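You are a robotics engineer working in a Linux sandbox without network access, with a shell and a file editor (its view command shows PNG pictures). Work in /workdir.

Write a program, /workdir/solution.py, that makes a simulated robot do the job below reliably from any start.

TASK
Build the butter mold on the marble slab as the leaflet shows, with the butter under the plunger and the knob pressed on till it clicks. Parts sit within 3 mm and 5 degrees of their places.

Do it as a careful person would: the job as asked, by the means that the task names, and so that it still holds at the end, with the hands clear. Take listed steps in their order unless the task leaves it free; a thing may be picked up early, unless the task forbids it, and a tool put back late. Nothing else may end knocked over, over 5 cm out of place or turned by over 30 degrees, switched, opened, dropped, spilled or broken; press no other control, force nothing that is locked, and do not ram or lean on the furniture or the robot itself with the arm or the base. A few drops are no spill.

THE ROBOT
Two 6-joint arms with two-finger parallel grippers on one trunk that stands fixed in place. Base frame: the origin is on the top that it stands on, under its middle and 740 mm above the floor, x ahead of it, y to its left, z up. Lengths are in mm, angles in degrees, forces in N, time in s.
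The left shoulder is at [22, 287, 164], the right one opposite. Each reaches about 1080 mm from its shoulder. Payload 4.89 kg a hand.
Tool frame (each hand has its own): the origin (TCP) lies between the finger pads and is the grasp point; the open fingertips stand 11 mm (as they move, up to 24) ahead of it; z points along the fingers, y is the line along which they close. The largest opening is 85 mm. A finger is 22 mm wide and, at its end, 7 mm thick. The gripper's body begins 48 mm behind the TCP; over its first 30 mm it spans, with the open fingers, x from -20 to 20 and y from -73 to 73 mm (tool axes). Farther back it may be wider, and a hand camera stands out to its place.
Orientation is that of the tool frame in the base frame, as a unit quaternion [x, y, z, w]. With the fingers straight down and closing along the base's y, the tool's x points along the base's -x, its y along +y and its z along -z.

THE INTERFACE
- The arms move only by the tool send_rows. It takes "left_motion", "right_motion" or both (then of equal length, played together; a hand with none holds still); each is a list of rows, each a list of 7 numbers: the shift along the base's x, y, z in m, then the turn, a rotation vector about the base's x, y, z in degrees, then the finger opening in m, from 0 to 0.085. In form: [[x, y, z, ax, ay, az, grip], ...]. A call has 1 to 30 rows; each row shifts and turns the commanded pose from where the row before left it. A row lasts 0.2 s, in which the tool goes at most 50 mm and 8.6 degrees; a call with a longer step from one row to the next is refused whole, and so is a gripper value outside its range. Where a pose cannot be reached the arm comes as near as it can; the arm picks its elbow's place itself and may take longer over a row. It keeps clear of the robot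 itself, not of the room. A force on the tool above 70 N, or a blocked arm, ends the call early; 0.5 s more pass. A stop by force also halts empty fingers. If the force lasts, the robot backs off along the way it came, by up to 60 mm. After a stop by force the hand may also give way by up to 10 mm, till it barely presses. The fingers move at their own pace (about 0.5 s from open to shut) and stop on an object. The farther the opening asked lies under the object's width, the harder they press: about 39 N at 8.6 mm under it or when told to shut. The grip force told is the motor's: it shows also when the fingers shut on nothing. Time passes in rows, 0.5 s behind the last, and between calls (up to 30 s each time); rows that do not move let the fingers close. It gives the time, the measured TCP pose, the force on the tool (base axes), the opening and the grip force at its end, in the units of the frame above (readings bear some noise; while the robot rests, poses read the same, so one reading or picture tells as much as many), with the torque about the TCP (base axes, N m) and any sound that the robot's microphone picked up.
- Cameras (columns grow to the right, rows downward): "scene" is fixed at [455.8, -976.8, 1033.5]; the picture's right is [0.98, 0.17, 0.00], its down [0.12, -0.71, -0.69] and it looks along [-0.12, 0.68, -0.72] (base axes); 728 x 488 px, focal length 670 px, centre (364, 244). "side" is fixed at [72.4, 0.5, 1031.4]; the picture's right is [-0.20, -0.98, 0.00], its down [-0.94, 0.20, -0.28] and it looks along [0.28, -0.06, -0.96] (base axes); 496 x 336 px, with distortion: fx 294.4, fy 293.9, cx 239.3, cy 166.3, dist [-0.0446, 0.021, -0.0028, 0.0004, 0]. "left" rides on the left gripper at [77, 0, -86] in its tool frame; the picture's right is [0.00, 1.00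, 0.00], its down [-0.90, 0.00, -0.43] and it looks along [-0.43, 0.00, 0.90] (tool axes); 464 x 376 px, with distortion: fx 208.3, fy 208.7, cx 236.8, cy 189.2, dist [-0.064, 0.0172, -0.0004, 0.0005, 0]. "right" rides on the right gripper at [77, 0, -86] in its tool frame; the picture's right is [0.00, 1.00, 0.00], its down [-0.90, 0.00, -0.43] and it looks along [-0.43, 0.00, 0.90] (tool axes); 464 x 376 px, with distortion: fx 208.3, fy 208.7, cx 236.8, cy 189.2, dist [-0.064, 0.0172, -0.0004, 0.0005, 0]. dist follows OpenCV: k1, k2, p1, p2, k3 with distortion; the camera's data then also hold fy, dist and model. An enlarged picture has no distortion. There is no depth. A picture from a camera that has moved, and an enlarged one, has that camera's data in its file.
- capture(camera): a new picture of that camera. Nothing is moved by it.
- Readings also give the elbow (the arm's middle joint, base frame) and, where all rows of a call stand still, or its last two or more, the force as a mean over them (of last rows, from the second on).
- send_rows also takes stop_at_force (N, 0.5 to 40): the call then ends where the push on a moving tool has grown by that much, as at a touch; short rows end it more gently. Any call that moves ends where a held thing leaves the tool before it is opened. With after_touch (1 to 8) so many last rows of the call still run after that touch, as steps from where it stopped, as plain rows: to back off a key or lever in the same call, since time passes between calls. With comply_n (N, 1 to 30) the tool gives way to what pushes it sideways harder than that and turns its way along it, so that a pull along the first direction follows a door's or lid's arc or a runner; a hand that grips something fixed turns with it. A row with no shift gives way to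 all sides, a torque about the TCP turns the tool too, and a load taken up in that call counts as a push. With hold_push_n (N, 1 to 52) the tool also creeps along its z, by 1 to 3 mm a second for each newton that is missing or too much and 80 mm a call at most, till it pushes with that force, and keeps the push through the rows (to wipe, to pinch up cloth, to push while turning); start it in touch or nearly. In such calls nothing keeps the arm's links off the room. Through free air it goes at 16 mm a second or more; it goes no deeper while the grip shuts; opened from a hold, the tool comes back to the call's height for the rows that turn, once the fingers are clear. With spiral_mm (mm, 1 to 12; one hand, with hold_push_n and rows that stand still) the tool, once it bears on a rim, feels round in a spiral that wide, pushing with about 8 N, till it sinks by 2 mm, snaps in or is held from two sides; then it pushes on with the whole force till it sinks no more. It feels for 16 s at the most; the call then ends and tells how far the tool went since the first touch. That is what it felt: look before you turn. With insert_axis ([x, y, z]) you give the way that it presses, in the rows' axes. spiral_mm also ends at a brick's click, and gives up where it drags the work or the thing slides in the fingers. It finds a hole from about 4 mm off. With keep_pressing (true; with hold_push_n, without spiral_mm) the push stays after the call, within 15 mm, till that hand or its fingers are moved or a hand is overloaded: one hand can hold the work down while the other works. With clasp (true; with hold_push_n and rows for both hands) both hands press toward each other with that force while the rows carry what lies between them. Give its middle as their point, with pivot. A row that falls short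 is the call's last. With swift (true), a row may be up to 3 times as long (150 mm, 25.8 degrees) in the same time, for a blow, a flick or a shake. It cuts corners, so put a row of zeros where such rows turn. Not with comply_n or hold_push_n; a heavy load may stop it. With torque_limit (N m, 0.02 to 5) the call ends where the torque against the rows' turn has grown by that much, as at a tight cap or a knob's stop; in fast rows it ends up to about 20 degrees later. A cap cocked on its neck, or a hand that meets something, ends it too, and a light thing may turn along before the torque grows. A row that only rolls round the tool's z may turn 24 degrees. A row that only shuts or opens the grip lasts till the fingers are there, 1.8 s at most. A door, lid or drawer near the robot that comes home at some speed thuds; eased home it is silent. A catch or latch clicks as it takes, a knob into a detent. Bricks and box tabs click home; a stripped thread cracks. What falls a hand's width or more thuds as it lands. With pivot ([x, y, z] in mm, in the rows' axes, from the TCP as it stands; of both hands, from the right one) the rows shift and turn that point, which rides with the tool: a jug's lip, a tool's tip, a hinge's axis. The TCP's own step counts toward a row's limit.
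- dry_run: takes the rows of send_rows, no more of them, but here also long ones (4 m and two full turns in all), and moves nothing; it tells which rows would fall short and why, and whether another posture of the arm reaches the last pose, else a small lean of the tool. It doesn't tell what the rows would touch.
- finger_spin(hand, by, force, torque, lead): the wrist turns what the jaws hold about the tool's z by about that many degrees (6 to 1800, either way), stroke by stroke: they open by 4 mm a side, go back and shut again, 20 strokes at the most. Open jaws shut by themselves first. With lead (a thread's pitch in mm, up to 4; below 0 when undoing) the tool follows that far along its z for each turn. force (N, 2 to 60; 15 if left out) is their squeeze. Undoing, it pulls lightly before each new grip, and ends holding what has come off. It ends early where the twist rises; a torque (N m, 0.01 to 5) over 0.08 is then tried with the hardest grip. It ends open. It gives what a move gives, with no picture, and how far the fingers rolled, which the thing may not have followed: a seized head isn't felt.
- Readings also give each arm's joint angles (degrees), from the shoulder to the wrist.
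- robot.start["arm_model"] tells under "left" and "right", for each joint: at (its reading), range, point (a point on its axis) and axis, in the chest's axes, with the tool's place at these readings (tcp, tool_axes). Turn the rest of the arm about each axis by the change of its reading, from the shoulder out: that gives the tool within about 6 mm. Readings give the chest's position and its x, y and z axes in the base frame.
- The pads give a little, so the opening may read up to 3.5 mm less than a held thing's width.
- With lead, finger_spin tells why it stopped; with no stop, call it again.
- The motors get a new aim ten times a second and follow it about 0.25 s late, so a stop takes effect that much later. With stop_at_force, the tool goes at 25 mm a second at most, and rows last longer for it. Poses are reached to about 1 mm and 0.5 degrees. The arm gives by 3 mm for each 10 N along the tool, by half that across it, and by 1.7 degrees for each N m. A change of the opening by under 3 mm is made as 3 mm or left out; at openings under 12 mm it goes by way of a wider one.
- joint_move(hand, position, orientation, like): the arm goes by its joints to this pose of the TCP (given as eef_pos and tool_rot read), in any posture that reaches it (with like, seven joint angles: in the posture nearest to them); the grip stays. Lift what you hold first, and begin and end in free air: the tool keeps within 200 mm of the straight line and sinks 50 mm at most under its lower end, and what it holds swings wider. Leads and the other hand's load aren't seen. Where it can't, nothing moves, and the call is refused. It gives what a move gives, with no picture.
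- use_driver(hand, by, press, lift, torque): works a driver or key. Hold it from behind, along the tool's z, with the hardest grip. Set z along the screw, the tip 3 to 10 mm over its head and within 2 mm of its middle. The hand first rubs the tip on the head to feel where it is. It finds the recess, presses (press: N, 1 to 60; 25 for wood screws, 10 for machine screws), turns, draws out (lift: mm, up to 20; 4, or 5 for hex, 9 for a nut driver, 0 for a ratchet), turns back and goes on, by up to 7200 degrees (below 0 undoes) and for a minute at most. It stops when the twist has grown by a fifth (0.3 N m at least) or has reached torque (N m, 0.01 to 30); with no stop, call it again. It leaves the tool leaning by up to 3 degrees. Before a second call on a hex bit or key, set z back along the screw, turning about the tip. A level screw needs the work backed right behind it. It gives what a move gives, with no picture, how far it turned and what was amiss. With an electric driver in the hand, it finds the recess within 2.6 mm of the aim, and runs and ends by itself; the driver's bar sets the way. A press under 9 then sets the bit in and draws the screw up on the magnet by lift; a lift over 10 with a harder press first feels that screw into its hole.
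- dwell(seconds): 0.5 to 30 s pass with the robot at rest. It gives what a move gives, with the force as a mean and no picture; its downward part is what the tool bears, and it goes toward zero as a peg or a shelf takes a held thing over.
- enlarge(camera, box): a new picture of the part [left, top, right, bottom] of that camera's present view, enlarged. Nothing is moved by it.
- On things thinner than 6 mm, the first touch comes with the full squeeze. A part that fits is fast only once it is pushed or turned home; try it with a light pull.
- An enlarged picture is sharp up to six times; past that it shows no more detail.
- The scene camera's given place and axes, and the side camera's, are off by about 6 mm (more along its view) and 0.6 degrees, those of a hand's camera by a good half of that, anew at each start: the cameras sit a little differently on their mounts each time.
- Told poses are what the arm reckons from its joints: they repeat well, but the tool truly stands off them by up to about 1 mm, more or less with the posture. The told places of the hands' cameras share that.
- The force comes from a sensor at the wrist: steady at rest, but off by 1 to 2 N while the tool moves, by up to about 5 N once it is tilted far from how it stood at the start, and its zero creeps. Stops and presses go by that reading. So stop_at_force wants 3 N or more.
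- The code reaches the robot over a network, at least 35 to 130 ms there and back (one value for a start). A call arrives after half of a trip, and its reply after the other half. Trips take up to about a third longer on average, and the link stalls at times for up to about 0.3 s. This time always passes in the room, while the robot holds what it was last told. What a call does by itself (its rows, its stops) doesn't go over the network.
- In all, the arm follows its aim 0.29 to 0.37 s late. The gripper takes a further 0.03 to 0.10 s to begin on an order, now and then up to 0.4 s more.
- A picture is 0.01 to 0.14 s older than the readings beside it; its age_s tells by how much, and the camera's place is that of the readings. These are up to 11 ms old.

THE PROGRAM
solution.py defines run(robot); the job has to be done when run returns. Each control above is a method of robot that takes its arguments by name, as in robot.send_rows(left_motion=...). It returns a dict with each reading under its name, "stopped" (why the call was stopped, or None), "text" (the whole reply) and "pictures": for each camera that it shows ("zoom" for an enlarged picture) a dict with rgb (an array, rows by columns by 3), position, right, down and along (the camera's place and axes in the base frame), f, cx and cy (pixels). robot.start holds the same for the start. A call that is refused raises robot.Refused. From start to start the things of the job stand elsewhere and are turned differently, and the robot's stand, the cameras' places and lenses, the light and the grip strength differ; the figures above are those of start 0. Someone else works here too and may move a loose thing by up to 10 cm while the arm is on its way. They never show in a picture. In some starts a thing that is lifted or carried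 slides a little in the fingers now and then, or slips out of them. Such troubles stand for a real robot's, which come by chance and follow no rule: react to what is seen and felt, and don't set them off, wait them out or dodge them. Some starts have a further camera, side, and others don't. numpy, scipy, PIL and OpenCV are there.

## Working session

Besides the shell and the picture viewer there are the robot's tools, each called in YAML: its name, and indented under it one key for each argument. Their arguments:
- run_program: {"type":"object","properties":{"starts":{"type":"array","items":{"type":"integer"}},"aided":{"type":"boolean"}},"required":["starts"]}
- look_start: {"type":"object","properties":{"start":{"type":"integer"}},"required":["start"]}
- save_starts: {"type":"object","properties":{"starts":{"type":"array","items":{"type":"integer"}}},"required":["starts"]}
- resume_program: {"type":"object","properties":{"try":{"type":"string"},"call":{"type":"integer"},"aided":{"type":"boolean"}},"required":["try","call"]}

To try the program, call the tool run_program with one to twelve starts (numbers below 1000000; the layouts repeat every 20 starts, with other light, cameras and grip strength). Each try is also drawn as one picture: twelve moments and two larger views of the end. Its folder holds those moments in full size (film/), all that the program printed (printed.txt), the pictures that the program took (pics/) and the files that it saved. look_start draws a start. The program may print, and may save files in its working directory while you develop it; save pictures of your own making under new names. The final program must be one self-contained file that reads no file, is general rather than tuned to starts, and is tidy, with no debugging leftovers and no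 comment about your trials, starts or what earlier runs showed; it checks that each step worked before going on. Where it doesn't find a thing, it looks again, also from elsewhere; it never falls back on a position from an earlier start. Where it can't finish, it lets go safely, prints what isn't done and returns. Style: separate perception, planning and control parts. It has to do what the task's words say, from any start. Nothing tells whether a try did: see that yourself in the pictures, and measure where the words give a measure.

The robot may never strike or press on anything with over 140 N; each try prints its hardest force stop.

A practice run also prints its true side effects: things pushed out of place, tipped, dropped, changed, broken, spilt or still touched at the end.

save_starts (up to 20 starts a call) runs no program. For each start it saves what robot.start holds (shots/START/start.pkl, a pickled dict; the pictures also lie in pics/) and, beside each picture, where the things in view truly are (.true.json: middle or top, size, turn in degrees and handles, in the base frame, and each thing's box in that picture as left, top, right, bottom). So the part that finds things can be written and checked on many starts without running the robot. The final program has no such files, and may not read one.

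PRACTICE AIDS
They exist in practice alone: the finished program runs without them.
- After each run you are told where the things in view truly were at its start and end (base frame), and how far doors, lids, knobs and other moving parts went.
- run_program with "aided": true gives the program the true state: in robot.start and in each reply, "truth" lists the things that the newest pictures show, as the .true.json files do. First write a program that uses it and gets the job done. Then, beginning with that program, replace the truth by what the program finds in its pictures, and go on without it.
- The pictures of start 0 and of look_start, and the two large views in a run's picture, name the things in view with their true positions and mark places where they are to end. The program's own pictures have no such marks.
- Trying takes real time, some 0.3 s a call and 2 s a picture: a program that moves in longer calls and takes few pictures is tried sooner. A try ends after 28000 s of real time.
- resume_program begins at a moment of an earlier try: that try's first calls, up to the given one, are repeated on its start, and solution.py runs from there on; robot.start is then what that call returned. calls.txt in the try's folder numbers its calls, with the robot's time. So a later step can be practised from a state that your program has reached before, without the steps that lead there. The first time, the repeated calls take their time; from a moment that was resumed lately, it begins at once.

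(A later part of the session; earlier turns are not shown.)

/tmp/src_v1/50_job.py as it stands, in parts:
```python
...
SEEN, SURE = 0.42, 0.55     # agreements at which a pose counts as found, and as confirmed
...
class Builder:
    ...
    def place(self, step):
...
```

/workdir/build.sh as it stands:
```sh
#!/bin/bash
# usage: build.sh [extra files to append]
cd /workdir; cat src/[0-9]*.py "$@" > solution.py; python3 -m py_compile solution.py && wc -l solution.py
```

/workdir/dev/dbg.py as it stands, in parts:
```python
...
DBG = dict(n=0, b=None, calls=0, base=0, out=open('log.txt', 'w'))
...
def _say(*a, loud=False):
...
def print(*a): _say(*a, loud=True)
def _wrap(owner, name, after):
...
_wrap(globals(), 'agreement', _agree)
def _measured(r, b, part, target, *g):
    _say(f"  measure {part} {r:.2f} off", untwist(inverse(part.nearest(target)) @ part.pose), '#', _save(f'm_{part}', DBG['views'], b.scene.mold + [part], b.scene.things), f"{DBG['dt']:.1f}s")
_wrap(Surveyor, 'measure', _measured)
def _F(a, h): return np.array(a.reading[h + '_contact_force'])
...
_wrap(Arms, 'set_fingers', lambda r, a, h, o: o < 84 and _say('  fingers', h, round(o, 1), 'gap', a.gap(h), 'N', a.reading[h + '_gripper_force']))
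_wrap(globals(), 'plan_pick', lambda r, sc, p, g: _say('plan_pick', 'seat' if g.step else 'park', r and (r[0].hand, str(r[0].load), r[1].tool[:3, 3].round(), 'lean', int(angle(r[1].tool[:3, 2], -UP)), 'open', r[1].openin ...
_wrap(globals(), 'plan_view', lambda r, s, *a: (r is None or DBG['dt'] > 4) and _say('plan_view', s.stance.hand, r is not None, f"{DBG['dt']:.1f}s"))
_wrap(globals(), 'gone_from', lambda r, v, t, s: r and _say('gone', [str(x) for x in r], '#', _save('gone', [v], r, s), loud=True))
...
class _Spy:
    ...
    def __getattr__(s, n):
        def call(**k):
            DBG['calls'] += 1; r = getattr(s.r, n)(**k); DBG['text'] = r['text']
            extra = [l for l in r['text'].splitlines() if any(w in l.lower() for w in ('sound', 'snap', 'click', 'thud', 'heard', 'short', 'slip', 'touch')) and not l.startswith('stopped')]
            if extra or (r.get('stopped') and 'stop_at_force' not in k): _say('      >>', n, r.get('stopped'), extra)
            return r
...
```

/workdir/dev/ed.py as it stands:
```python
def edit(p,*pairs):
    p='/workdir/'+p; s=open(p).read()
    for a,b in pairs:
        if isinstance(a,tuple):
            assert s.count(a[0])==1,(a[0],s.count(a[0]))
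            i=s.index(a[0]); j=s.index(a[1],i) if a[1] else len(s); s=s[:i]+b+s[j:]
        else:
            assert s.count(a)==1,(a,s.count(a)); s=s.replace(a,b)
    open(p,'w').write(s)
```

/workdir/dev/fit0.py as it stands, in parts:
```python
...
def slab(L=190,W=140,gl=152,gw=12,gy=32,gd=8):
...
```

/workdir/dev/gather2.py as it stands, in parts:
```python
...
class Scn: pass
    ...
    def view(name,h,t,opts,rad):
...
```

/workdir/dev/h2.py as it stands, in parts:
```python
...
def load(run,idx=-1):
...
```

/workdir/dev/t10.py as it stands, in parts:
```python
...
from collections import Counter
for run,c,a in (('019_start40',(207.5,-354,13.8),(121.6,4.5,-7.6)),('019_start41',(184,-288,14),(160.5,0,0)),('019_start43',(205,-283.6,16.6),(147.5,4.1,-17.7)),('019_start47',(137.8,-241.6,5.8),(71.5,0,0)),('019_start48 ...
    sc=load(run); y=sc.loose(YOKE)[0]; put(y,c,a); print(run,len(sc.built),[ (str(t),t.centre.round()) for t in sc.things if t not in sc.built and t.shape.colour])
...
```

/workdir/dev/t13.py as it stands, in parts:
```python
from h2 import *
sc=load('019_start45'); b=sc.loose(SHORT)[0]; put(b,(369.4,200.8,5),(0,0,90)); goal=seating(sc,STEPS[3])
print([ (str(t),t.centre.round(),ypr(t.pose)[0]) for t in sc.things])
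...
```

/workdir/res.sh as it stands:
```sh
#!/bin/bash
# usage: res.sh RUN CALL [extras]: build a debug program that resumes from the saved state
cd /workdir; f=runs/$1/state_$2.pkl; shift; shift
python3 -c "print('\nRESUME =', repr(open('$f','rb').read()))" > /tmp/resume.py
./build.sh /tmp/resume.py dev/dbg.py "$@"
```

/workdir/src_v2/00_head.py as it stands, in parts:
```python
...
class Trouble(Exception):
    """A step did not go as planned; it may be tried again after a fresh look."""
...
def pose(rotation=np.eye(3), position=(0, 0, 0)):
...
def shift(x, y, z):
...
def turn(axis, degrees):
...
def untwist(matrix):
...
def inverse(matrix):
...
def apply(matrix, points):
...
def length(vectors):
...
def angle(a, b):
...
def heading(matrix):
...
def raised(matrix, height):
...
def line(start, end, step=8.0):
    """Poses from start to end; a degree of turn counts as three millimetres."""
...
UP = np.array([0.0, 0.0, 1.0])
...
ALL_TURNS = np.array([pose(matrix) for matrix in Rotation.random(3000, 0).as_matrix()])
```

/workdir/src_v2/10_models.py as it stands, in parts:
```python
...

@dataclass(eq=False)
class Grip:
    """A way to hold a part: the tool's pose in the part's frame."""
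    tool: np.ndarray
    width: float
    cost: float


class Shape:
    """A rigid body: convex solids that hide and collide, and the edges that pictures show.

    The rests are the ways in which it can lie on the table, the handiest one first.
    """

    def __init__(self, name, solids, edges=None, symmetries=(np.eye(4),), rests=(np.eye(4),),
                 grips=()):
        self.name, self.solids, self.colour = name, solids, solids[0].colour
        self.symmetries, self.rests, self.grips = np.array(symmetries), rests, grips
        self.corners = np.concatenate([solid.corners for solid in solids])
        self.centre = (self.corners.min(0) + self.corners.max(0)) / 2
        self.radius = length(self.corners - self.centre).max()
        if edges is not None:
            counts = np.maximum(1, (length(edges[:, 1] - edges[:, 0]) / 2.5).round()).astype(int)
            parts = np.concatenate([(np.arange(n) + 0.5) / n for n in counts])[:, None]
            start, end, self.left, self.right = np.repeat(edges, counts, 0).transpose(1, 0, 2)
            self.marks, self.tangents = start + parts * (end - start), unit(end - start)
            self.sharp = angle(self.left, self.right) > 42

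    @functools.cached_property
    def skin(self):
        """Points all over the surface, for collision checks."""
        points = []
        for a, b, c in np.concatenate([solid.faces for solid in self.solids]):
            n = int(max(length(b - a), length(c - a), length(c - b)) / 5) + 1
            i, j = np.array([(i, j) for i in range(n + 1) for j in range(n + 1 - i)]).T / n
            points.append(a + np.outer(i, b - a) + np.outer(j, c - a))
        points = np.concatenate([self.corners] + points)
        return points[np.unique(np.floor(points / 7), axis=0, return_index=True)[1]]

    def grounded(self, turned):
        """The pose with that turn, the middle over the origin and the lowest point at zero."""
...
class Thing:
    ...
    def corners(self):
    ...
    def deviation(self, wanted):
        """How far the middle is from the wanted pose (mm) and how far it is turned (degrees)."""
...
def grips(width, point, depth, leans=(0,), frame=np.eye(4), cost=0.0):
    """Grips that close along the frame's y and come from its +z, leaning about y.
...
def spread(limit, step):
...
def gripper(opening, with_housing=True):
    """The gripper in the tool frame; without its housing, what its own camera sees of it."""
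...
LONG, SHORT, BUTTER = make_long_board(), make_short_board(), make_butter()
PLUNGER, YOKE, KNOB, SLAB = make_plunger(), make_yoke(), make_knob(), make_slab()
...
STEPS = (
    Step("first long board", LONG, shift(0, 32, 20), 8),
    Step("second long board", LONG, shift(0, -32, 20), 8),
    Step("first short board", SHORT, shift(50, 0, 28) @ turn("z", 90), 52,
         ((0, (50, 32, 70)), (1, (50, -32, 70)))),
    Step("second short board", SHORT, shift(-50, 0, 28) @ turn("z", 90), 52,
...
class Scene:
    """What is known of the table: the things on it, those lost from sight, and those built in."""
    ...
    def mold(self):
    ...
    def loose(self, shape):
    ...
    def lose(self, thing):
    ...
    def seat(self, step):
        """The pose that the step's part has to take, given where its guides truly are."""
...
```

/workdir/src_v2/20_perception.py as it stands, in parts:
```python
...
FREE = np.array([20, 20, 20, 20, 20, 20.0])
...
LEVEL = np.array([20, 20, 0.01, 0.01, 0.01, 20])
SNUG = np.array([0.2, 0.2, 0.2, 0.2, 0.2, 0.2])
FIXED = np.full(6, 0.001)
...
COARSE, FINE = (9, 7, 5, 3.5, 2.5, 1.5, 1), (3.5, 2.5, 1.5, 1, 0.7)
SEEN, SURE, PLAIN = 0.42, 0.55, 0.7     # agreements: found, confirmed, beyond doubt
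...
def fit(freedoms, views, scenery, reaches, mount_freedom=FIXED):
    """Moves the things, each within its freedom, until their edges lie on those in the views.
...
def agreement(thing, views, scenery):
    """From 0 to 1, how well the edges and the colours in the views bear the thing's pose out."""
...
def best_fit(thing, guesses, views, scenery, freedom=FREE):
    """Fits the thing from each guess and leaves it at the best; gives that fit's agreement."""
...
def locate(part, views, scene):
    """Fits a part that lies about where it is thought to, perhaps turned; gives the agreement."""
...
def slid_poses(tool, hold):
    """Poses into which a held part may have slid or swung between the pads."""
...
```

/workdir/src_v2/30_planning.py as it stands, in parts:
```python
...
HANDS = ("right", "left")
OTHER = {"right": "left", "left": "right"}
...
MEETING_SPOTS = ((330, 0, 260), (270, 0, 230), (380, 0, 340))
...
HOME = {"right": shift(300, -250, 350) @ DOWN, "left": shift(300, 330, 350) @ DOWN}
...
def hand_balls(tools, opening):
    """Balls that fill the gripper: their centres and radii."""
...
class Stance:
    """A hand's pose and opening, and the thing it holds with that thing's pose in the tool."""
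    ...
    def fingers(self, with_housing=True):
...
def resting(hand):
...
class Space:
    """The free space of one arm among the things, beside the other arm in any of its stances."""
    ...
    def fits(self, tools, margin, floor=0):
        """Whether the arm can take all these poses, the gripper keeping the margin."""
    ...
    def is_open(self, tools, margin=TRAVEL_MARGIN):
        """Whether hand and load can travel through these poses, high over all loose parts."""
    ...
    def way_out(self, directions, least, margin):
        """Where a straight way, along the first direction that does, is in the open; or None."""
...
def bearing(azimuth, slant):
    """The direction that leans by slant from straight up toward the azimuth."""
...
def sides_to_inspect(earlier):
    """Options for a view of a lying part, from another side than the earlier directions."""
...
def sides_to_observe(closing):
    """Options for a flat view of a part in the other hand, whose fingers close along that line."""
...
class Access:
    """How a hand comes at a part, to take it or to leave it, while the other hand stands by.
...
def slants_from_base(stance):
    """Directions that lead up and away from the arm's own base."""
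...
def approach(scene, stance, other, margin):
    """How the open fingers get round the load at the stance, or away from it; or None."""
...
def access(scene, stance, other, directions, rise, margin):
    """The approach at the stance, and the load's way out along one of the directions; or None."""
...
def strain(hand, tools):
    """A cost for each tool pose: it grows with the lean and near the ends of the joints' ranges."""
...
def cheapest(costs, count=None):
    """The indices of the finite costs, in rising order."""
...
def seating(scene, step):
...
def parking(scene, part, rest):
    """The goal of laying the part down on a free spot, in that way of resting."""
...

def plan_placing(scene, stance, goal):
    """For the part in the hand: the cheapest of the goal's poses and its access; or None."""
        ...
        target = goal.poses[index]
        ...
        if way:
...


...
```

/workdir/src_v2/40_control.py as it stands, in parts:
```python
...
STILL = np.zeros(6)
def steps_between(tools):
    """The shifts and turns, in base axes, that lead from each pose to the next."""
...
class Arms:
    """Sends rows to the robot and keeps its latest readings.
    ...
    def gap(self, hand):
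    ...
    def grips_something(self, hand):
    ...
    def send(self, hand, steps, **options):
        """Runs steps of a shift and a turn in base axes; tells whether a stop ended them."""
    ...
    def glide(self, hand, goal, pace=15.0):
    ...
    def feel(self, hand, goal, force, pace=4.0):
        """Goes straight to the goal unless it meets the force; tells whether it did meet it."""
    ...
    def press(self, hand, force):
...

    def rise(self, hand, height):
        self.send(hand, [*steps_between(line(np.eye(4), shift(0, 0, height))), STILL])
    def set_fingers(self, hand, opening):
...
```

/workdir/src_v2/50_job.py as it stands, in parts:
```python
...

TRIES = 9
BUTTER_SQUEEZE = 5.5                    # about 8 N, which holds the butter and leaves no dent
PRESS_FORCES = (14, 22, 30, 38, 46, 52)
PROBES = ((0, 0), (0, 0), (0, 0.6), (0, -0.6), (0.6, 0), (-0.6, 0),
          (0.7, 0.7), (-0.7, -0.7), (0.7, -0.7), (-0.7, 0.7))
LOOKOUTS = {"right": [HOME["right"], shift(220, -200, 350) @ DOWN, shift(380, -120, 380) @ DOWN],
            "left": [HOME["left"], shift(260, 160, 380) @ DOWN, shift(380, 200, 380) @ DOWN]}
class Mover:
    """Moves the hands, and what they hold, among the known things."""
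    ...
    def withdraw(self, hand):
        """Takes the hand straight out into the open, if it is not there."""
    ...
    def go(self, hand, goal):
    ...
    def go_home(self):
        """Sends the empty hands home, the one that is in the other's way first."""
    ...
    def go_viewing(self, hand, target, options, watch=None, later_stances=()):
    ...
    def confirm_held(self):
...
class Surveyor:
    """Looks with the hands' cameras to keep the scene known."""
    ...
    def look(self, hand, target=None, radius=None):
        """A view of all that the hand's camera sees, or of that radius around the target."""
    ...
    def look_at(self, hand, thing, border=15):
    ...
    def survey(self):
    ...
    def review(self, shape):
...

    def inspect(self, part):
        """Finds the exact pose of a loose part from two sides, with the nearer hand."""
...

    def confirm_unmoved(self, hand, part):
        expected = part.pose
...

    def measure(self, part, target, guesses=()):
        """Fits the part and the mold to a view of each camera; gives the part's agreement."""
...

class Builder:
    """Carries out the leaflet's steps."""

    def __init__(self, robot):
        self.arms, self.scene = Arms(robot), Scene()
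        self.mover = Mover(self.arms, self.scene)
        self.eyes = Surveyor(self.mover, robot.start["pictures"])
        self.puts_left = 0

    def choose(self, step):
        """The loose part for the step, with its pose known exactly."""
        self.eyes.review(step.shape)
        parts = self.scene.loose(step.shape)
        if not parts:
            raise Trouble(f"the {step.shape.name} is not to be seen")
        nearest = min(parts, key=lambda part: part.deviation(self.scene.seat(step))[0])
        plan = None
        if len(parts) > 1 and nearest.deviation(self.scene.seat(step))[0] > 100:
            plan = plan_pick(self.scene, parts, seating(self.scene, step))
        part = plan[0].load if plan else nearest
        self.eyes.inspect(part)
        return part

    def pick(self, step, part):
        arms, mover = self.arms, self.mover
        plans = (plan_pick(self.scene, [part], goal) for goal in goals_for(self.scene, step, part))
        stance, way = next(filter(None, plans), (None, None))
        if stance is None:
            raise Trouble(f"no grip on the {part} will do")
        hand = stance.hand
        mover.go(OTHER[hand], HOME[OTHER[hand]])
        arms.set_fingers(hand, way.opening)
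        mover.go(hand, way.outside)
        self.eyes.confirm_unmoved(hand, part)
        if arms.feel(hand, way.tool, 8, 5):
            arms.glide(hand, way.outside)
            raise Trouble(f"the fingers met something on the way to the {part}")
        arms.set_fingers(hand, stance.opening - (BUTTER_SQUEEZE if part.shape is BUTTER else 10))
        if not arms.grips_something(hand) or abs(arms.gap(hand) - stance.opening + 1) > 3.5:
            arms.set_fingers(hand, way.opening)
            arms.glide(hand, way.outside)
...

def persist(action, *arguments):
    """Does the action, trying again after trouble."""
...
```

```bash
cd /workdir; export OMP_NUM_THREADS=1; PYTHONPATH=dev python3 - <<'EOF'
from ed import edit
edit('src/30_planning.py',
(('def plan_placing(',None),'''@dataclass
class Handover:
    """The taker's stance, and how the fingers of each hand get round the part or away from it."""
    taker: Stance
    giving: Access
    taking: Access


@dataclass
class Delivery:
    """How a held part gets to its target: through the handovers, then by the access."""
    target: np.ndarray
    way: Access
    handovers: tuple = ()


def plan_placing(scene, stance, goal):
    """The delivery of the held part to the cheapest of the goal's poses; or None."""
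    for index in cheapest(strain(stance.hand, goal.poses @ inverse(stance.hold)), 12):
        target = goal.poses[index]
        way = access(scene, goal.release(target, stance), resting(OTHER[stance.hand]), [UP],
                     round(goal.entry) + 20, 1.5)
        if way:
            return Delivery(target, way)
    return None


def holding(hand, part, grip):
    return Stance(hand, part.pose @ grip.tool, grip.width, part, inverse(grip.tool))


@functools.lru_cache(maxsize=None)
def fists_on(shape):
    """For each of the shape's grips, the centres of the open gripper's balls."""
    return np.concatenate([hand_balls(grip.tool[None], grip.width + 10)[0] for grip in shape.grips])


def plan_meeting(scene, giver, taker):
    """The handover at a place in the air where both hands can hold the part; or None."""
    middle = shift(*-giver.load.shape.centre)
    places = np.concatenate([shift(*spot) @ ALL_TURNS @ middle for spot in MEETING_SPOTS])
    costs = sum(strain(stance.hand, places @ inverse(stance.hold)) for stance in (giver, taker))
    for index in cheapest(costs, 20):
        one, two = (replace(stance, tool=places[index] @ inverse(stance.hold))
                    for stance in (giver, taker))
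        taking = approach(scene, two, one, 3)
        giving = taking and approach(scene, one, two, 3)
        if giving and all(Space(scene, stance, [resting(OTHER[stance.hand])]).is_open(stance.tool)
                          for stance in (one, two)):
            return Handover(two, giving, taking)
    return None


def plan_delivery(scene, giver, goal, handovers):
    """The delivery of the held part with so many changes of hands; or None."""
    if not handovers:
        return plan_placing(scene, giver, goal)
    shape, hand = giver.load.shape, OTHER[giver.hand]
    centres, radii = hand_balls(inverse(giver.hold)[None], giver.opening + 10)
    gaps = (length(fists_on(shape)[:, :, None] - centres) - radii - radii[:, None]).min((1, 2))
    costs = np.where(gaps > 0, shape.grip_costs + (10 - gaps).clip(min=0) / 3, np.inf)
    if handovers == 1:
        indices = cheapest(costs + goal.strains(hand, shape.grip_tools), 40)
    else:
        indices = cheapest(costs, 150)[::5]
    for index in indices:
        taker = holding(hand, giver.load, shape.grips[index])
        rest = plan_delivery(scene, taker, goal, handovers - 1)
        first = rest and plan_meeting(scene, giver, taker)
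        if first:
            return replace(rest, handovers=(first, *rest.handovers))
    return None


def finger_room(scene, part, tool, width):
    """How far the fingers, a little open round the part, are from the other things."""
    points = apply(tool, gripper(round(width) + 8, False).skin)
    return min(thing.distance(points, 10).min() for thing in scene.things if thing is not part)


def pickings(scene, parts, goal=None):
    """The stances in which a hand can take one of the parts, with their accesses, cheapest first.

    With a goal, only those from which the hand may reach that too.
    """
    stances, costs = [], []
    for hand, part in itertools.product(HANDS, parts):
        shape = part.shape
        stances += [holding(hand, part, grip) for grip in shape.grips]
        costs += list(strain(hand, part.pose @ shape.grip_tools) + shape.grip_costs
                      + length(part.centre - HOME[hand][:3, 3]) / 200
                      + (goal.strains(hand, shape.grip_tools) if goal else 0))
    stances = (stances[index] for index in cheapest(np.array(costs)))
    roomy = (stance for stance in stances if stance.fingers().corners[:, 2].min() > 0.5
             and finger_room(scene, stance.load, stance.tool, stance.opening) > 1)
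    for stand_by, some in zip((resting, reared), itertools.tee(roomy)):
        for stance in some:
            way = access(scene, stance, stand_by(OTHER[stance.hand]),
                         [UP, *slants_from_base(stance)], 30, 1)
            if way:
                yield stance, way


def plan_pick(scene, parts, goal):
    """The stance, the access and the delivery that bring one of the parts to the goal; or None."""
    for handovers, count in ((0, 40), (1, 12), (2, 3)):
        for stance, way in itertools.islice(pickings(scene, parts, None if handovers else goal), count):
            delivery = plan_delivery(scene, stance, goal, handovers)
            if delivery:
                return stance, way, delivery
    return None


def plan_touch(scene, part, opening, leans, travel=np.zeros(3)):
    """The access with which fingertips stand on the part's top and can then travel; or None.

    Gives the hand too. Fingers that are apart should stand in line with the part's length.
    """
    plumb = part.centre + np.arange(80, -30, -0.25)[:, None] * UP
    top = plumb[np.argmax(part.distance(plumb, 1) <= 0)]
    ways = [grip for yaw in range(0, 180, 15) for grip in grips(opening, top, 0, leans, turn("z", yaw))]
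    tools = np.array([grip.tool for grip in ways])
    extra = [grip.cost for grip in ways] - abs(tools[:, :3, 1] @ part.pose[:3, 0]) * opening / 5
    costs = np.array([strain(hand, tools) + strain(hand, shift(*travel) @ tools) + extra
                      for hand in HANDS])
    for side, index in zip(*np.unravel_index(cheapest(costs.ravel(), 150), costs.shape)):
        hand, tool = HANDS[side], tools[index]
        stance, other = Stance(hand, raised(tool, 3), opening), resting(OTHER[hand])
        space = Space(scene, stance, [other])
        if space.fits(line(stance.tool, shift(*travel) @ stance.tool), 0.5):
            outside = space.way_out([UP, *slants_from_base(stance)], 20, 0.5)
            if outside is not None:
                return hand, Access(tool, opening, other, outside)
    return None


def drags_into_the_clear(scene, part):
    """Level ways for a hemmed-in part, first those that leave the most room for a grip."""
    shape, others = part.shape, [thing for thing in scene.things if thing is not part]
    tools = part.pose @ shape.grip_tools
    upright = [index for index in np.argsort(angle(tools[:, :3, 2], -UP) / 5 + shape.grip_costs)
               if apply(tools[index], gripper(shape.grips[index].width).corners)[:, 2].min() > 0][:24]

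    def room(travel):
        points = apply(raised(part.pose, 2.5), shape.skin) + travel
        return min(thing.distance(points, 3).min() for thing in others)

    def merit(travel):
        moved = shift(*travel) @ tools[upright]
        strains = np.min([strain(hand, moved) for hand in HANDS], axis=0).clip(max=12)
        rooms = [finger_room(scene, part, tool, shape.grips[index].width)
                 for tool, index in zip(moved, upright)]
        return (max(np.clip(rooms, -8, 8) - strains) - length(travel) / 50
                - length(part.centre + travel - scene.slab.centre) / 150)

    least, travels = min(0, room(0)) - 1, []
    for azimuth in heading(part.pose) + np.arange(0, 360, 22.5):
        steps = np.arange(5, 141, 5)[:, None] * bearing(azimuth, 90)
        travels += list(itertools.takewhile(lambda travel: room(travel) > least, steps))[1::3]
    return sorted(travels, key=merit, reverse=True)
'''))
edit('src/10_models.py',
('''        self.symmetries, self.rests, self.grips = np.array(symmetries), rests, grips
''','''        self.symmetries, self.rests, self.grips = np.array(symmetries), rests, grips
        self.grip_tools = np.array([grip.tool for grip in grips])
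        self.grip_costs = np.array([grip.cost for grip in grips])
'''))
edit('src/40_control.py',
('''    def rise(self''','''    def spiral(self, hand):
        """Lets the held part feel round on a rim until it drops in, and pushes it down."""
        self.send(hand, [STILL] * 3, hold_push_n=9, spiral_mm=3, insert_axis=(-UP).tolist())
        self.aims[hand] = self.tool(hand)

    def rise(self'''))
edit('src/50_job.py',
(('PROBES =','LOOKOUTS'),''),
('TRIES = 9','TRIES = 12'),
(('class Builder:','def persist('),'''class Builder:
    """Carries out the leaflet's steps."""

    def __init__(self, robot):
        self.arms, self.scene = Arms(robot), Scene()
        self.mover = Mover(self.arms, self.scene)
        self.eyes = Surveyor(self.mover, robot.start["pictures"])
        self.puts_left = 0

    def choose(self, step):
        """The loose part for the step, with its pose known exactly."""
        self.eyes.review(step.shape)
        parts = self.scene.loose(step.shape)
        if not parts:
            raise Trouble(f"the {step.shape.name} is not to be seen")
        nearest = min(parts, key=lambda part: part.deviation(self.scene.seat(step))[0])
        plan = None
        if len(parts) > 1 and nearest.deviation(self.scene.seat(step))[0] > 100:
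            plan = plan_pick(self.scene, parts, seating(self.scene, step))
        part = plan[0].load if plan else nearest
        self.eyes.inspect(part)
        return part

    def grasp(self, stance, way):
        """From outside, moves the open fingers round the stance's load and closes them."""
        arms, hand, part = self.arms, stance.hand, stance.load
        if arms.feel(hand, part.pose @ inverse(stance.hold), 6, 4):
            arms.glide(hand, way.outside)
            raise Trouble(f"the fingers met something on the way to the {part}")
        arms.set_fingers(hand, stance.opening - (BUTTER_SQUEEZE if part.shape is BUTTER else 10))
        if not arms.grips_something(hand) or abs(arms.gap(hand) - stance.opening + 1) > 3.5:
            arms.set_fingers(hand, way.opening)
            arms.glide(hand, way.outside)
            raise Trouble(f"the fingers did not close on the {part}")
        self.mover.loads[hand], self.mover.holds[hand] = part, stance.hold

    def release(self, hand, way):
        """Opens the fingers and takes them away from the part."""
        self.arms.set_fingers(hand, way.opening)
        self.mover.loads[hand] = None
        self.arms.glide(hand, way.outside @ inverse(way.tool) @ self.arms.tool(hand))

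    def pick(self, stance, way):
        arms, mover, hand = self.arms, self.mover, stance.hand
        mover.go(way.other.hand, way.other.tool)
        arms.set_fingers(hand, way.opening)
        mover.go(hand, way.outside)
        self.eyes.confirm_unmoved(hand, stance.load)
        self.grasp(stance, way)
        arms.glide(hand, way.above, 10)
        mover.confirm_held()

    def hand_over(self, handover):
        arms, mover, taker = self.arms, self.mover, handover.taker
        giver = OTHER[taker.hand]
        mover.go(taker.hand, HOME[taker.hand])
        mover.go(giver, handover.giving.tool)
        arms.set_fingers(taker.hand, handover.taking.opening)
        mover.go(taker.hand, handover.taking.outside)
        self.eyes.measure_hold(giver, taker.tool @ taker.hold)
        self.grasp(taker, handover.taking)
        self.release(giver, handover.giving)
        mover.go_home()
        mover.confirm_held()

    def touch(self, hand, way):
        """Sets the fingertips down on a part's top."""
        arms = self.arms
        self.mover.go_home()
        arms.set_fingers(hand, way.opening)
        self.mover.go(hand, way.outside)
        if (arms.feel(hand, raised(way.tool, 5), 4) or not arms.feel(hand, raised(way.tool, -7), 3, 1)):
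            raise Trouble("the part is not felt where it was seen")

    def drag(self, part, travels):
        """Slides the part under the fingertips by the first of the travels that a hand can make."""
        for travel in travels[:20]:
            plan = plan_touch(self.scene, part, 20, spread(50, 25), travel)
            if plan:
                break
        else:
            raise Trouble(f"no finger can get at the {part}")
        arms, (hand, way) = self.arms, plan
        self.touch(hand, way)
        start = raised(arms.tool(hand), -1.2)
        arms.glide(hand, start)
        arms.feel(hand, shift(*travel) @ start, 10, min(4, length(travel) / 4))
        part.pose = shift(*(arms.tool(hand) - start)[:2, 3], 0) @ part.pose
        arms.rise(hand, 8)
        self.mover.withdraw(hand)

    def post_observer(self, hand, goal, delivery):
        """Puts the other hand where its camera sees the held part and its place from the side."""
        stance, target, way = self.mover.stance(hand), delivery.target, delivery.way
        shape = stance.load.shape
        self.mover.go_viewing(
            OTHER[hand], apply(target, shape.centre) + goal.entry / 2 * UP,
            sides_to_observe(way.tool[:3, 1]),
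            apply(raised(target, goal.entry + 5), shape.corners[::5]),
            [replace(stance, tool=way.tool), replace(stance, tool=way.outside)])

    def align(self, hand, step, target):
        """Brings the part just over its place, watching it; gives that place as last seen."""
        arms, mover, part = self.arms, self.mover, self.mover.loads[hand]
        for _ in range(4):
            self.eyes.measure_hold(hand, target)
            target = part.nearest(self.scene.seat(step))
            over = raised(target, step.entry + 4)
            miss = steps_between(np.array([part.pose, over]))[0]
            tool = over @ inverse(mover.holds[hand])
            if max(length(miss[:2]), length(miss[3:])) > 3:
                arms.glide(hand, raised(tool, max(5, -miss[2])), 8)
            if arms.feel(hand, tool, 8, 5):
                mover.confirm_held()
                raise Trouble(f"the {part} met something over its place")
            if length(miss[:3]) < 2 and length(miss[3:]) < 1.5:
                break
        return target

    def lower(self, hand, bottom, beyond):
        """Lowers the part to that height of the tool, or up to beyond it; tells whether it did."""
        arms = self.arms
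        for attempt in range(4):
            if attempt:
                arms.spiral(hand)
            arms.feel(hand, raised(arms.aims[hand], bottom - beyond - arms.aims[hand][2, 3]), 4, 1.5)
            self.mover.confirm_held()
            if arms.clicked or arms.tool(hand)[2, 3] - bottom < 2.5:
                return True
        return False

    def put(self, step, goal, delivery):
        """Seats the held part."""
        arms, mover, hand = self.arms, self.mover, self.mover.holder
        part = mover.loads[hand]
        mover.go(hand, delivery.way.above)
        self.post_observer(hand, goal, delivery)
        target = self.align(hand, step, delivery.target)
        over, bottom = arms.tool(hand), goal.release(target, mover.stance(hand)).tool
        if not self.lower(hand, bottom[2, 3], 0 if goal.brim else 2):
            arms.feel(hand, raised(arms.aims[hand], over[2, 3] - arms.aims[hand][2, 3] + 10), 15)
            raise Trouble(f"the {part} does not go down into its place")
        self.release(hand, delivery.way)
        part.pose = target
        if self.eyes.measure(part, target, freedom=LEVEL if goal.brim else FREE) < SEEN:
            self.scene.lose(part)
            raise Trouble(f"the {part} is not to be seen where it was let go")

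    def centre(self, step, part):
        """Slides the butter, which has play between the boards, to the middle of the mold."""
        for _ in range(3):
            target = part.nearest(self.scene.slab.pose @ step.place)
            travel = (apply(target, part.shape.centre) - part.centre) * [1, 1, 0]
            if not 1.5 < length(travel) < 7:
                return
            self.drag(part, [travel])
            self.eyes.inspect_level(part)

    def let_go(self):
        """Lays the held part down by feel, on a free spot if there is a way to one."""
        arms, mover, scene, hand = self.arms, self.mover, self.scene, self.mover.holder
        stance = mover.stance(hand)
        part = stance.load
        plans = (plan_placing(scene, stance, parking(scene, part, rest)) for rest in part.shape.rests)
        plan = next(filter(None, plans), None)
        if plan:
            with contextlib.suppress(Trouble):
                mover.go(hand, plan.way.above)
        tool = arms.tool(hand)
        arms.feel(hand, raised(tool, -tool[2, 3]), 5)
        arms.set_fingers(hand, arms.gap(hand) + 20)
        mover.loads[hand] = None
        mover.withdraw(hand)
        scene.lose(part)

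    def sits(self, step, part):
        distance, degrees = part.deviation(self.scene.slab.pose @ step.place)
        return distance < 3 and degrees < 4.5

    def replan(self, goal):
        """A new delivery for a part that is still held; failing that, lays the part down."""
        mover, self.puts_left = self.mover, self.puts_left - 1
        plans = (plan_delivery(self.scene, mover.stance(mover.holder), goal, handovers)
                 for handovers in range(3 if self.puts_left > 0 else 0))
        delivery = next(filter(None, plans), None)
        if delivery is None:
            self.let_go()
            raise Trouble("the part had to be laid down again")
        return delivery

    def fetch(self, part, goal):
        """Takes the part up and gives its delivery; one that is hemmed in is slid into the clear."""
        plan = plan_pick(self.scene, [part], goal)
        if plan is None:
            self.drag(part, drags_into_the_clear(self.scene, part))
            raise Trouble(f"the {part} had to be slid into the clear")
        stance, way, delivery = plan
        self.puts_left = 4
        self.pick(stance, way)
        return delivery

    def advance(self, step):
        """Brings a part for the step into its place."""
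        mover, goal = self.mover, seating(self.scene, step)
        mover.confirm_held()
        mover.go_home()
        part = mover.loads[mover.holder] if mover.holder else self.choose(step)
        if mover.holder or part.deviation(self.scene.seat(step))[0] > (7 if goal.brim else 3):
            delivery = self.replan(goal) if mover.holder else self.fetch(part, goal)
            for handover in delivery.handovers:
                self.hand_over(handover)
            self.put(step, goal, delivery)
        if goal.brim:
            self.centre(step, part)
        if not self.sits(step, part):
            raise Trouble(f"the {part} is not in its place yet")
        self.scene.built.append(part)

    def press_knob(self):
        """Presses on the knob with shut fingertips, harder and harder until it clicks."""
        arms = self.arms
        if arms.clicked:
            return
        plan = plan_touch(self.scene, self.scene.built[-1], 0, (0,))
        if plan is None:
            raise Trouble("no hand can press on the knob")
        hand, way = plan
        self.touch(hand, way)
        for force in PRESS_FORCES:
            if not arms.clicked:
                arms.press(hand, force)
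        arms.rise(hand, 35)
        if not arms.clicked:
            raise Trouble("the knob has not clicked")

    def build(self):
        self.eyes.survey()
        for step in STEPS[len(self.scene.built):]:
            persist(self.advance, step)
        persist(self.press_knob)


'''),
(('    def inspect(self, part):','    def confirm_unmoved('),'''    def two_views(self, part):
        """Views of the part from two sides, by the nearer hand."""
        hand = min(HANDS, key=lambda hand: length(HOME[hand][:3, 3] - part.centre))
        views = []
        self.mover.go_home()
        for _ in range(2):
            options = sides_to_inspect([view.eye - part.centre for view in views])
            if self.mover.go_viewing(hand, part.centre, options, part.corners[::7] + 12 * UP):
                views.append(self.look_at(hand, part, 20))
        return views or [self.look_at(hand, part, 20)]

    def inspect(self, part):
        """Finds the exact pose of a loose part."""
        if locate(part, self.two_views(part), self.scene) < SURE:
            self.scene.lose(part)
            raise Trouble(f"the {part} does not lie where it was seen")

    def inspect_level(self, part):
        """Finds where a part lies on the floor of the mold."""
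        views, scene = self.two_views(part), self.scene
        fit({scene.slab: FIXED, **dict.fromkeys(scene.built, SNUG), part: LEVEL}, views, scene.things,
            FINE + (0.7,))

'''),
(('    def measure(self, part','class Builder'),'''    def measure(self, part, target, guesses=(), freedom=FREE):
        """Fits the part and the mold to a view of each camera; gives the part's agreement."""
        scene, goal = self.scene, apply(target, part.shape.centre)
        radius = max(part.shape.radius + length(part.centre - goal) / 2 + 15, 65)
        middle, expected = (part.centre + goal) / 2, part.pose
        views = [self.look(hand, middle, radius) for hand in HANDS]
        if best_fit(part, [expected], views, scene.things, freedom) < PLAIN and guesses:
            best_fit(part, [expected, *guesses], views, scene.things, freedom)
        fit({scene.slab: FIXED, **dict.fromkeys(scene.built, SNUG), part: freedom}, views,
            scene.things, FINE + (0.7,))
        return agreement(part, views, scene.things)

    def measure_hold(self, hand, target):
        """Finds how the part truly sits in the fingers; if it has slid far, plans have to change."""
        self.mover.confirm_held()
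        stance = self.mover.stance(hand)
        part = stance.load
        if self.measure(part, target, slid_poses(stance.tool, stance.hold)) < SEEN:
            raise Trouble(f"the {part} is not to be seen in the fingers")
        distance, degrees = part.deviation(stance.tool @ stance.hold)
        part.pose = Thing(part.shape, stance.tool @ stance.hold).nearest(part.pose)
        self.mover.holds[hand] = inverse(stance.tool) @ part.pose
        if distance > 6 or degrees > 7:
            raise Trouble(f"the {part} has slid in the fingers")


'''))
edit('dev/dbg.py',
(("_wrap(globals(), 'plan_pick'","_wrap(globals(), 'plan_view'"),'''_wrap(globals(), 'plan_pick', lambda r, sc, p, g: _say('plan_pick', r and (r[0].hand, str(r[0].load), r[1].tool[:3, 3].round(), 'lean', int(angle(r[1].tool[:3, 2], -UP)), 'open', r[1].opening, 'reared' * int(r[1].other.tool[2, 3] > 400), 'handovers', len(r[2].handovers), 'seat lean', int(angle(r[2].way.tool[:3, 2], -UP))), f"{DBG['dt']:.1f}s"))
_wrap(Arms, 'spiral', lambda r, a, h: _say('  spiral', h, a.tool(h)[:3, 3], 'F', _F(a, h), (a.reading['stopped'] or '')[22:90]))
_wrap(Builder, 'drag', lambda r, b, p, t: _say('DRAG', p, p.centre, len(t), t[0]))
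_wrap(Builder, 'hand_over', lambda r, b, h: _say('HANDOVER done'))
_wrap(Surveyor, 'inspect_level', lambda r, e, p: _say('  level', p, untwist(inverse(p.nearest(e.scene.slab.pose @ STEPS[4].place)) @ p.pose), _truth(p)))
def _truth(part):
    T = {t['name']: t for t in DBG.get('truth') or []}
    if part.shape is BUTTER and 'cold butter block' in T and 'marble slab' in T:
        return 'TRUE', turn('z', -heading(part.pose))[:3, :3] @ (np.array(T['cold butter block']['centre']) - T['marble slab']['centre'])
    return ''
'''),
("def _measured(r, b, part, target, *g):","def _measured(r, b, part, target, *g, **k):"),
("""b.scene.things), f"{DBG['dt']:.1f}s")""","""b.scene.things), f"{DBG['dt']:.1f}s", _truth(part))"""),
("DBG['text'] = r['text']","DBG['text'] = r['text']; DBG['truth'] = r.get('truth') or DBG.get('truth')"),
("if extra or (r.get('stopped') and 'stop_at_force' not in k)","if extra or (r.get('stopped') and 'stop_at_force' not in k and 'spiral_mm' not in k)"))
EOF
./build.sh; cat > dev/t12.py <<'EOF'
from h2 import *
def report(sc,part,step,drag=True):
    goal=seating(sc,step); t=time.time(); r=plan_pick(sc,[part],goal); dt=time.time()-t
    if r is None:
        s='NONE %.1fs'%dt
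        if drag:
            t=time.time(); T=drags_into_the_clear(sc,part); d=next((d for d in T[:20] if plan_touch(sc,part,20,spread(50,25),d)),None)
            s+=' drag %s %.1fs '%(d,time.time()-t)
            if d is not None: part.pose=shift(*d)@part.pose; s+=report(sc,part,step,drag-1 if drag is not True else 1)
        return s
    st,w,D=r; s='%s lean %d open %d other %s exit %s'%(st.hand,angle(w.tool[:3,2],-UP),w.opening-st.opening,'home' if w.other.tool[2,3]<400 else 'reared',int(angle(w.above[:3,3]-w.tool[:3,3],UP)))
    for h in D.handovers: s+=' -> hand(%s %d/%d)'%(h.taker.hand,angle(h.giving.tool[:3,2],-UP),angle(h.taking.tool[:3,2],-UP))
    return s+' -> seat lean %d %.1fs'%(angle(D.way.tool[:3,2],-UP),dt)
if __name__=='__main__':
  for run,c,a in (('019_start40',(207.5,-354,13.8),(121.6,4.5,-7.6)),('019_start41',(184,-288,14),(160.5,0,0)),('019_start43',(205,-283.6,16.6),(147.5,4.1,-17.7)),('019_start47',(137.8,-241.6,5.8),(71.5,0,0)),('019_start48',(134,-162,6),(96,0,0))):
    sc=load(run); y=sc.loose(YOKE)[0]; put(y,c,a); print(run,report(sc,y,STEPS[6]))
  sc=load('019_start45'); b=sc.loose(SHORT)[0]; put(b,(369.4,200.8,5),(0,0,90)); print(len(sc.built),report(sc,b,STEPS[len(sc.built)]))
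  for n in (40,44,46,48):
    sc=load('019_start%d'%n,3); print(n,len(sc.built),report(sc,sc.loose(SHORT)[0],STEPS[3]))
EOF
cd dev; python3 t12.py
```

```text
2141 solution.pyTraceback (most recent call last):
  File "/workdir/dev/t12.py", line 16, in <module>
    sc=load(run); y=sc.loose(YOKE)[0]; put(y,c,a); print(run,report(sc,y,STEPS[6]))
                                                             ~~~~~~^^^^^^^^^^^^^^^
  File "/workdir/dev/t12.py", line 3, in report
    goal=seating(sc,step); t=time.time(); r=plan_pick(sc,[part],goal); dt=time.time()-t
                                            ~~~~~~~~~^^^^^^^^^^^^^^^^
  File "/workdir/solution.py", line 1473, in plan_pick
    for stance, way in itertools.islice(pickings(scene, parts, None if handovers else goal), count):
                       ~~~~~~~~~~~~~~~~^^^^^^^^^^^^^^^^^^^^^^^^^^^^^^^^^^^^^^^^^^^^^^^^^^^^^^^^^^^^
  File "/workdir/solution.py", line 1463, in pickings
    for stance in some:
                  ^^^^
  File "/workdir/solution.py", line 1460, in <genexpr>
    roomy = (stance for stance in stances if stance.fingers().corners[:, 2].min() > 0.5
                                  ^^^^^^^
  File "/workdir/solution.py", line 1459, in <genexpr>
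    stances = (stances[index] for index in cheapest(np.array(costs)))
               ~~~~~~~^^^^^^^
TypeError: 'generator' object is not subscriptable
```

```bash
cd /workdir; export OMP_NUM_THREADS=1; PYTHONPATH=dev python3 - <<'EOF'
from ed import edit
edit('src/30_planning.py',
('''    stances = (stances[index] for index in cheapest(np.array(costs)))
    roomy = (stance for stance in stances if''','''    ranked = [stances[index] for index in cheapest(np.array(costs))]
    roomy = (stance for stance in ranked if'''))
EOF
./build.sh; cd dev; python3 t12.py
```

```text
2141 solution.py
019_start40 right lean 65 open 20 other home exit 34 -> seat lean 69 1.1s
019_start41 right lean 39 open 20 other home exit 34 -> seat lean 39 2.0s
019_start43 right lean 48 open 20 other home exit 34 -> seat lean 49 2.0s
019_start47 right lean 9 open 20 other home exit 34 -> seat lean 10 0.4s
019_start48 NONE 1.9s drag [-23.97   7.1    0.  ] 1.8s right lean 0 open 20 other home exit 0 -> seat lean 0 0.3s
3 NONE 0.9s drag [-115.    0.    0.] 0.7s left lean 0 open 20 other home exit 0 -> hand(right 56/33) -> seat lean 0 7.7s
40 3 left lean 8 open 20 other home exit 0 -> seat lean 9 2.4s
44 3 left lean 19 open 20 other home exit 0 -> seat lean 20 0.2s
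46 3 left lean 20 open 20 other home exit 0 -> seat lean 19 0.2s
48 3 left lean 29 open 20 other home exit 0 -> seat lean 29 0.5s
```

```bash
cd /workdir; ./res.sh 019_start45 159
```

```text
2237 solution.py
```

resume_program:
  try: "019_start45"
  call: 186
  aided: true

```text
start 45: the program ran to its end; ended at 1124 s after 310 calls; force stops 0; side effects: none; picture: runs/023_start45/film.png
truly, at the start (base frame, mm): marble slab middle [325.0, 61.0, 14.0], turned -83.0 degrees; long mold board middle [430.0, 337.0, 38.0], turned -92.0 degrees; short mold board middle [376.0, 339.0, 42.0], turned -92.0 degrees; long mold board middle [322.0, 340.0, 38.0], turned -92.0 degrees; short mold board middle [268.0, 342.0, 42.0], turned -92.0 degrees; cold butter block middle [427.0, -167.0, 23.0], turned -39.0 degrees; butter plunger middle [442.0, -292.0, 42.0], turned 77.0 degrees; mold yoke middle [240.0, -273.0, 14.0], turned -73.0 degrees; plunger knob middle [294.0, -120.0, 26.0], turned 36.0 degrees; butter mold leaflet middle [595.0, 65.0, 133.0], turned -89.0 degrees; green parts board middle [346.0, -195.0, 9.0], turned -90.0 degrees; ball of twine middle [626.0, 610.0, 35.0], turned -160.0 degrees; green rack board middle [349.0, 339.0, 10.0], turned -92.0 degrees; notebook middle [581.0, -450.0, 7.0], turned -86.0 degrees
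truly, at the end (base frame, mm): marble slab middle [325.0, 61.0, 14.0], turned -83.0 degrees; long mold board middle [294.0, 58.0, 50.0], turned 97.0 degrees; short mold board middle [320.0, 112.0, 62.0], turned -173.0 degrees; long mold board middle [357.0, 66.0, 50.0], turned 97.0 degrees; short mold board middle [332.0, 12.0, 62.0], turned 7.0 degrees; cold butter block middle [325.0, 62.0, 42.0], turned 95.0 degrees; butter plunger middle [325.0, 63.0, 90.0], turned 97.0 degrees; mold yoke middle [325.0, 63.0, 86.0], turned -83.0 degrees; plunger knob middle [325.0, 63.0, 131.0], turned 66.0 degrees; green rack board middle [346.0, 339.0, 10.0], turned -91.0 degrees; green parts board middle [346.0, -195.0, 9.0], turned -90.0 degrees
[163   369] gone ['short board'] # 1
[178   405] Trying again: the short board had to be slid into the clear.
[200   475] Trying again: the right hand did not get where it was sent.
[204   486] Trying again: the right hand did not get where it was sent.
[205   487] Trying again: the right hand did not get where it was sent.
[209   498] Trying again: the right hand did not get where it was sent.
[210   499] Trying again: the right hand did not get where it was sent.
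[214   510] Trying again: the right hand did not get where it was sent.
[221   534] Trying again: the part had to be laid down again.
[343   830] Trying again: the right hand was stopped on its way.
[343   830] Trying again: the plunger slipped out of the fingers.
[363   862] Trying again: the right hand was stopped on its way.
[363   862] Trying again: the plunger slipped out of the fingers.
[469  1124] END built 8
```

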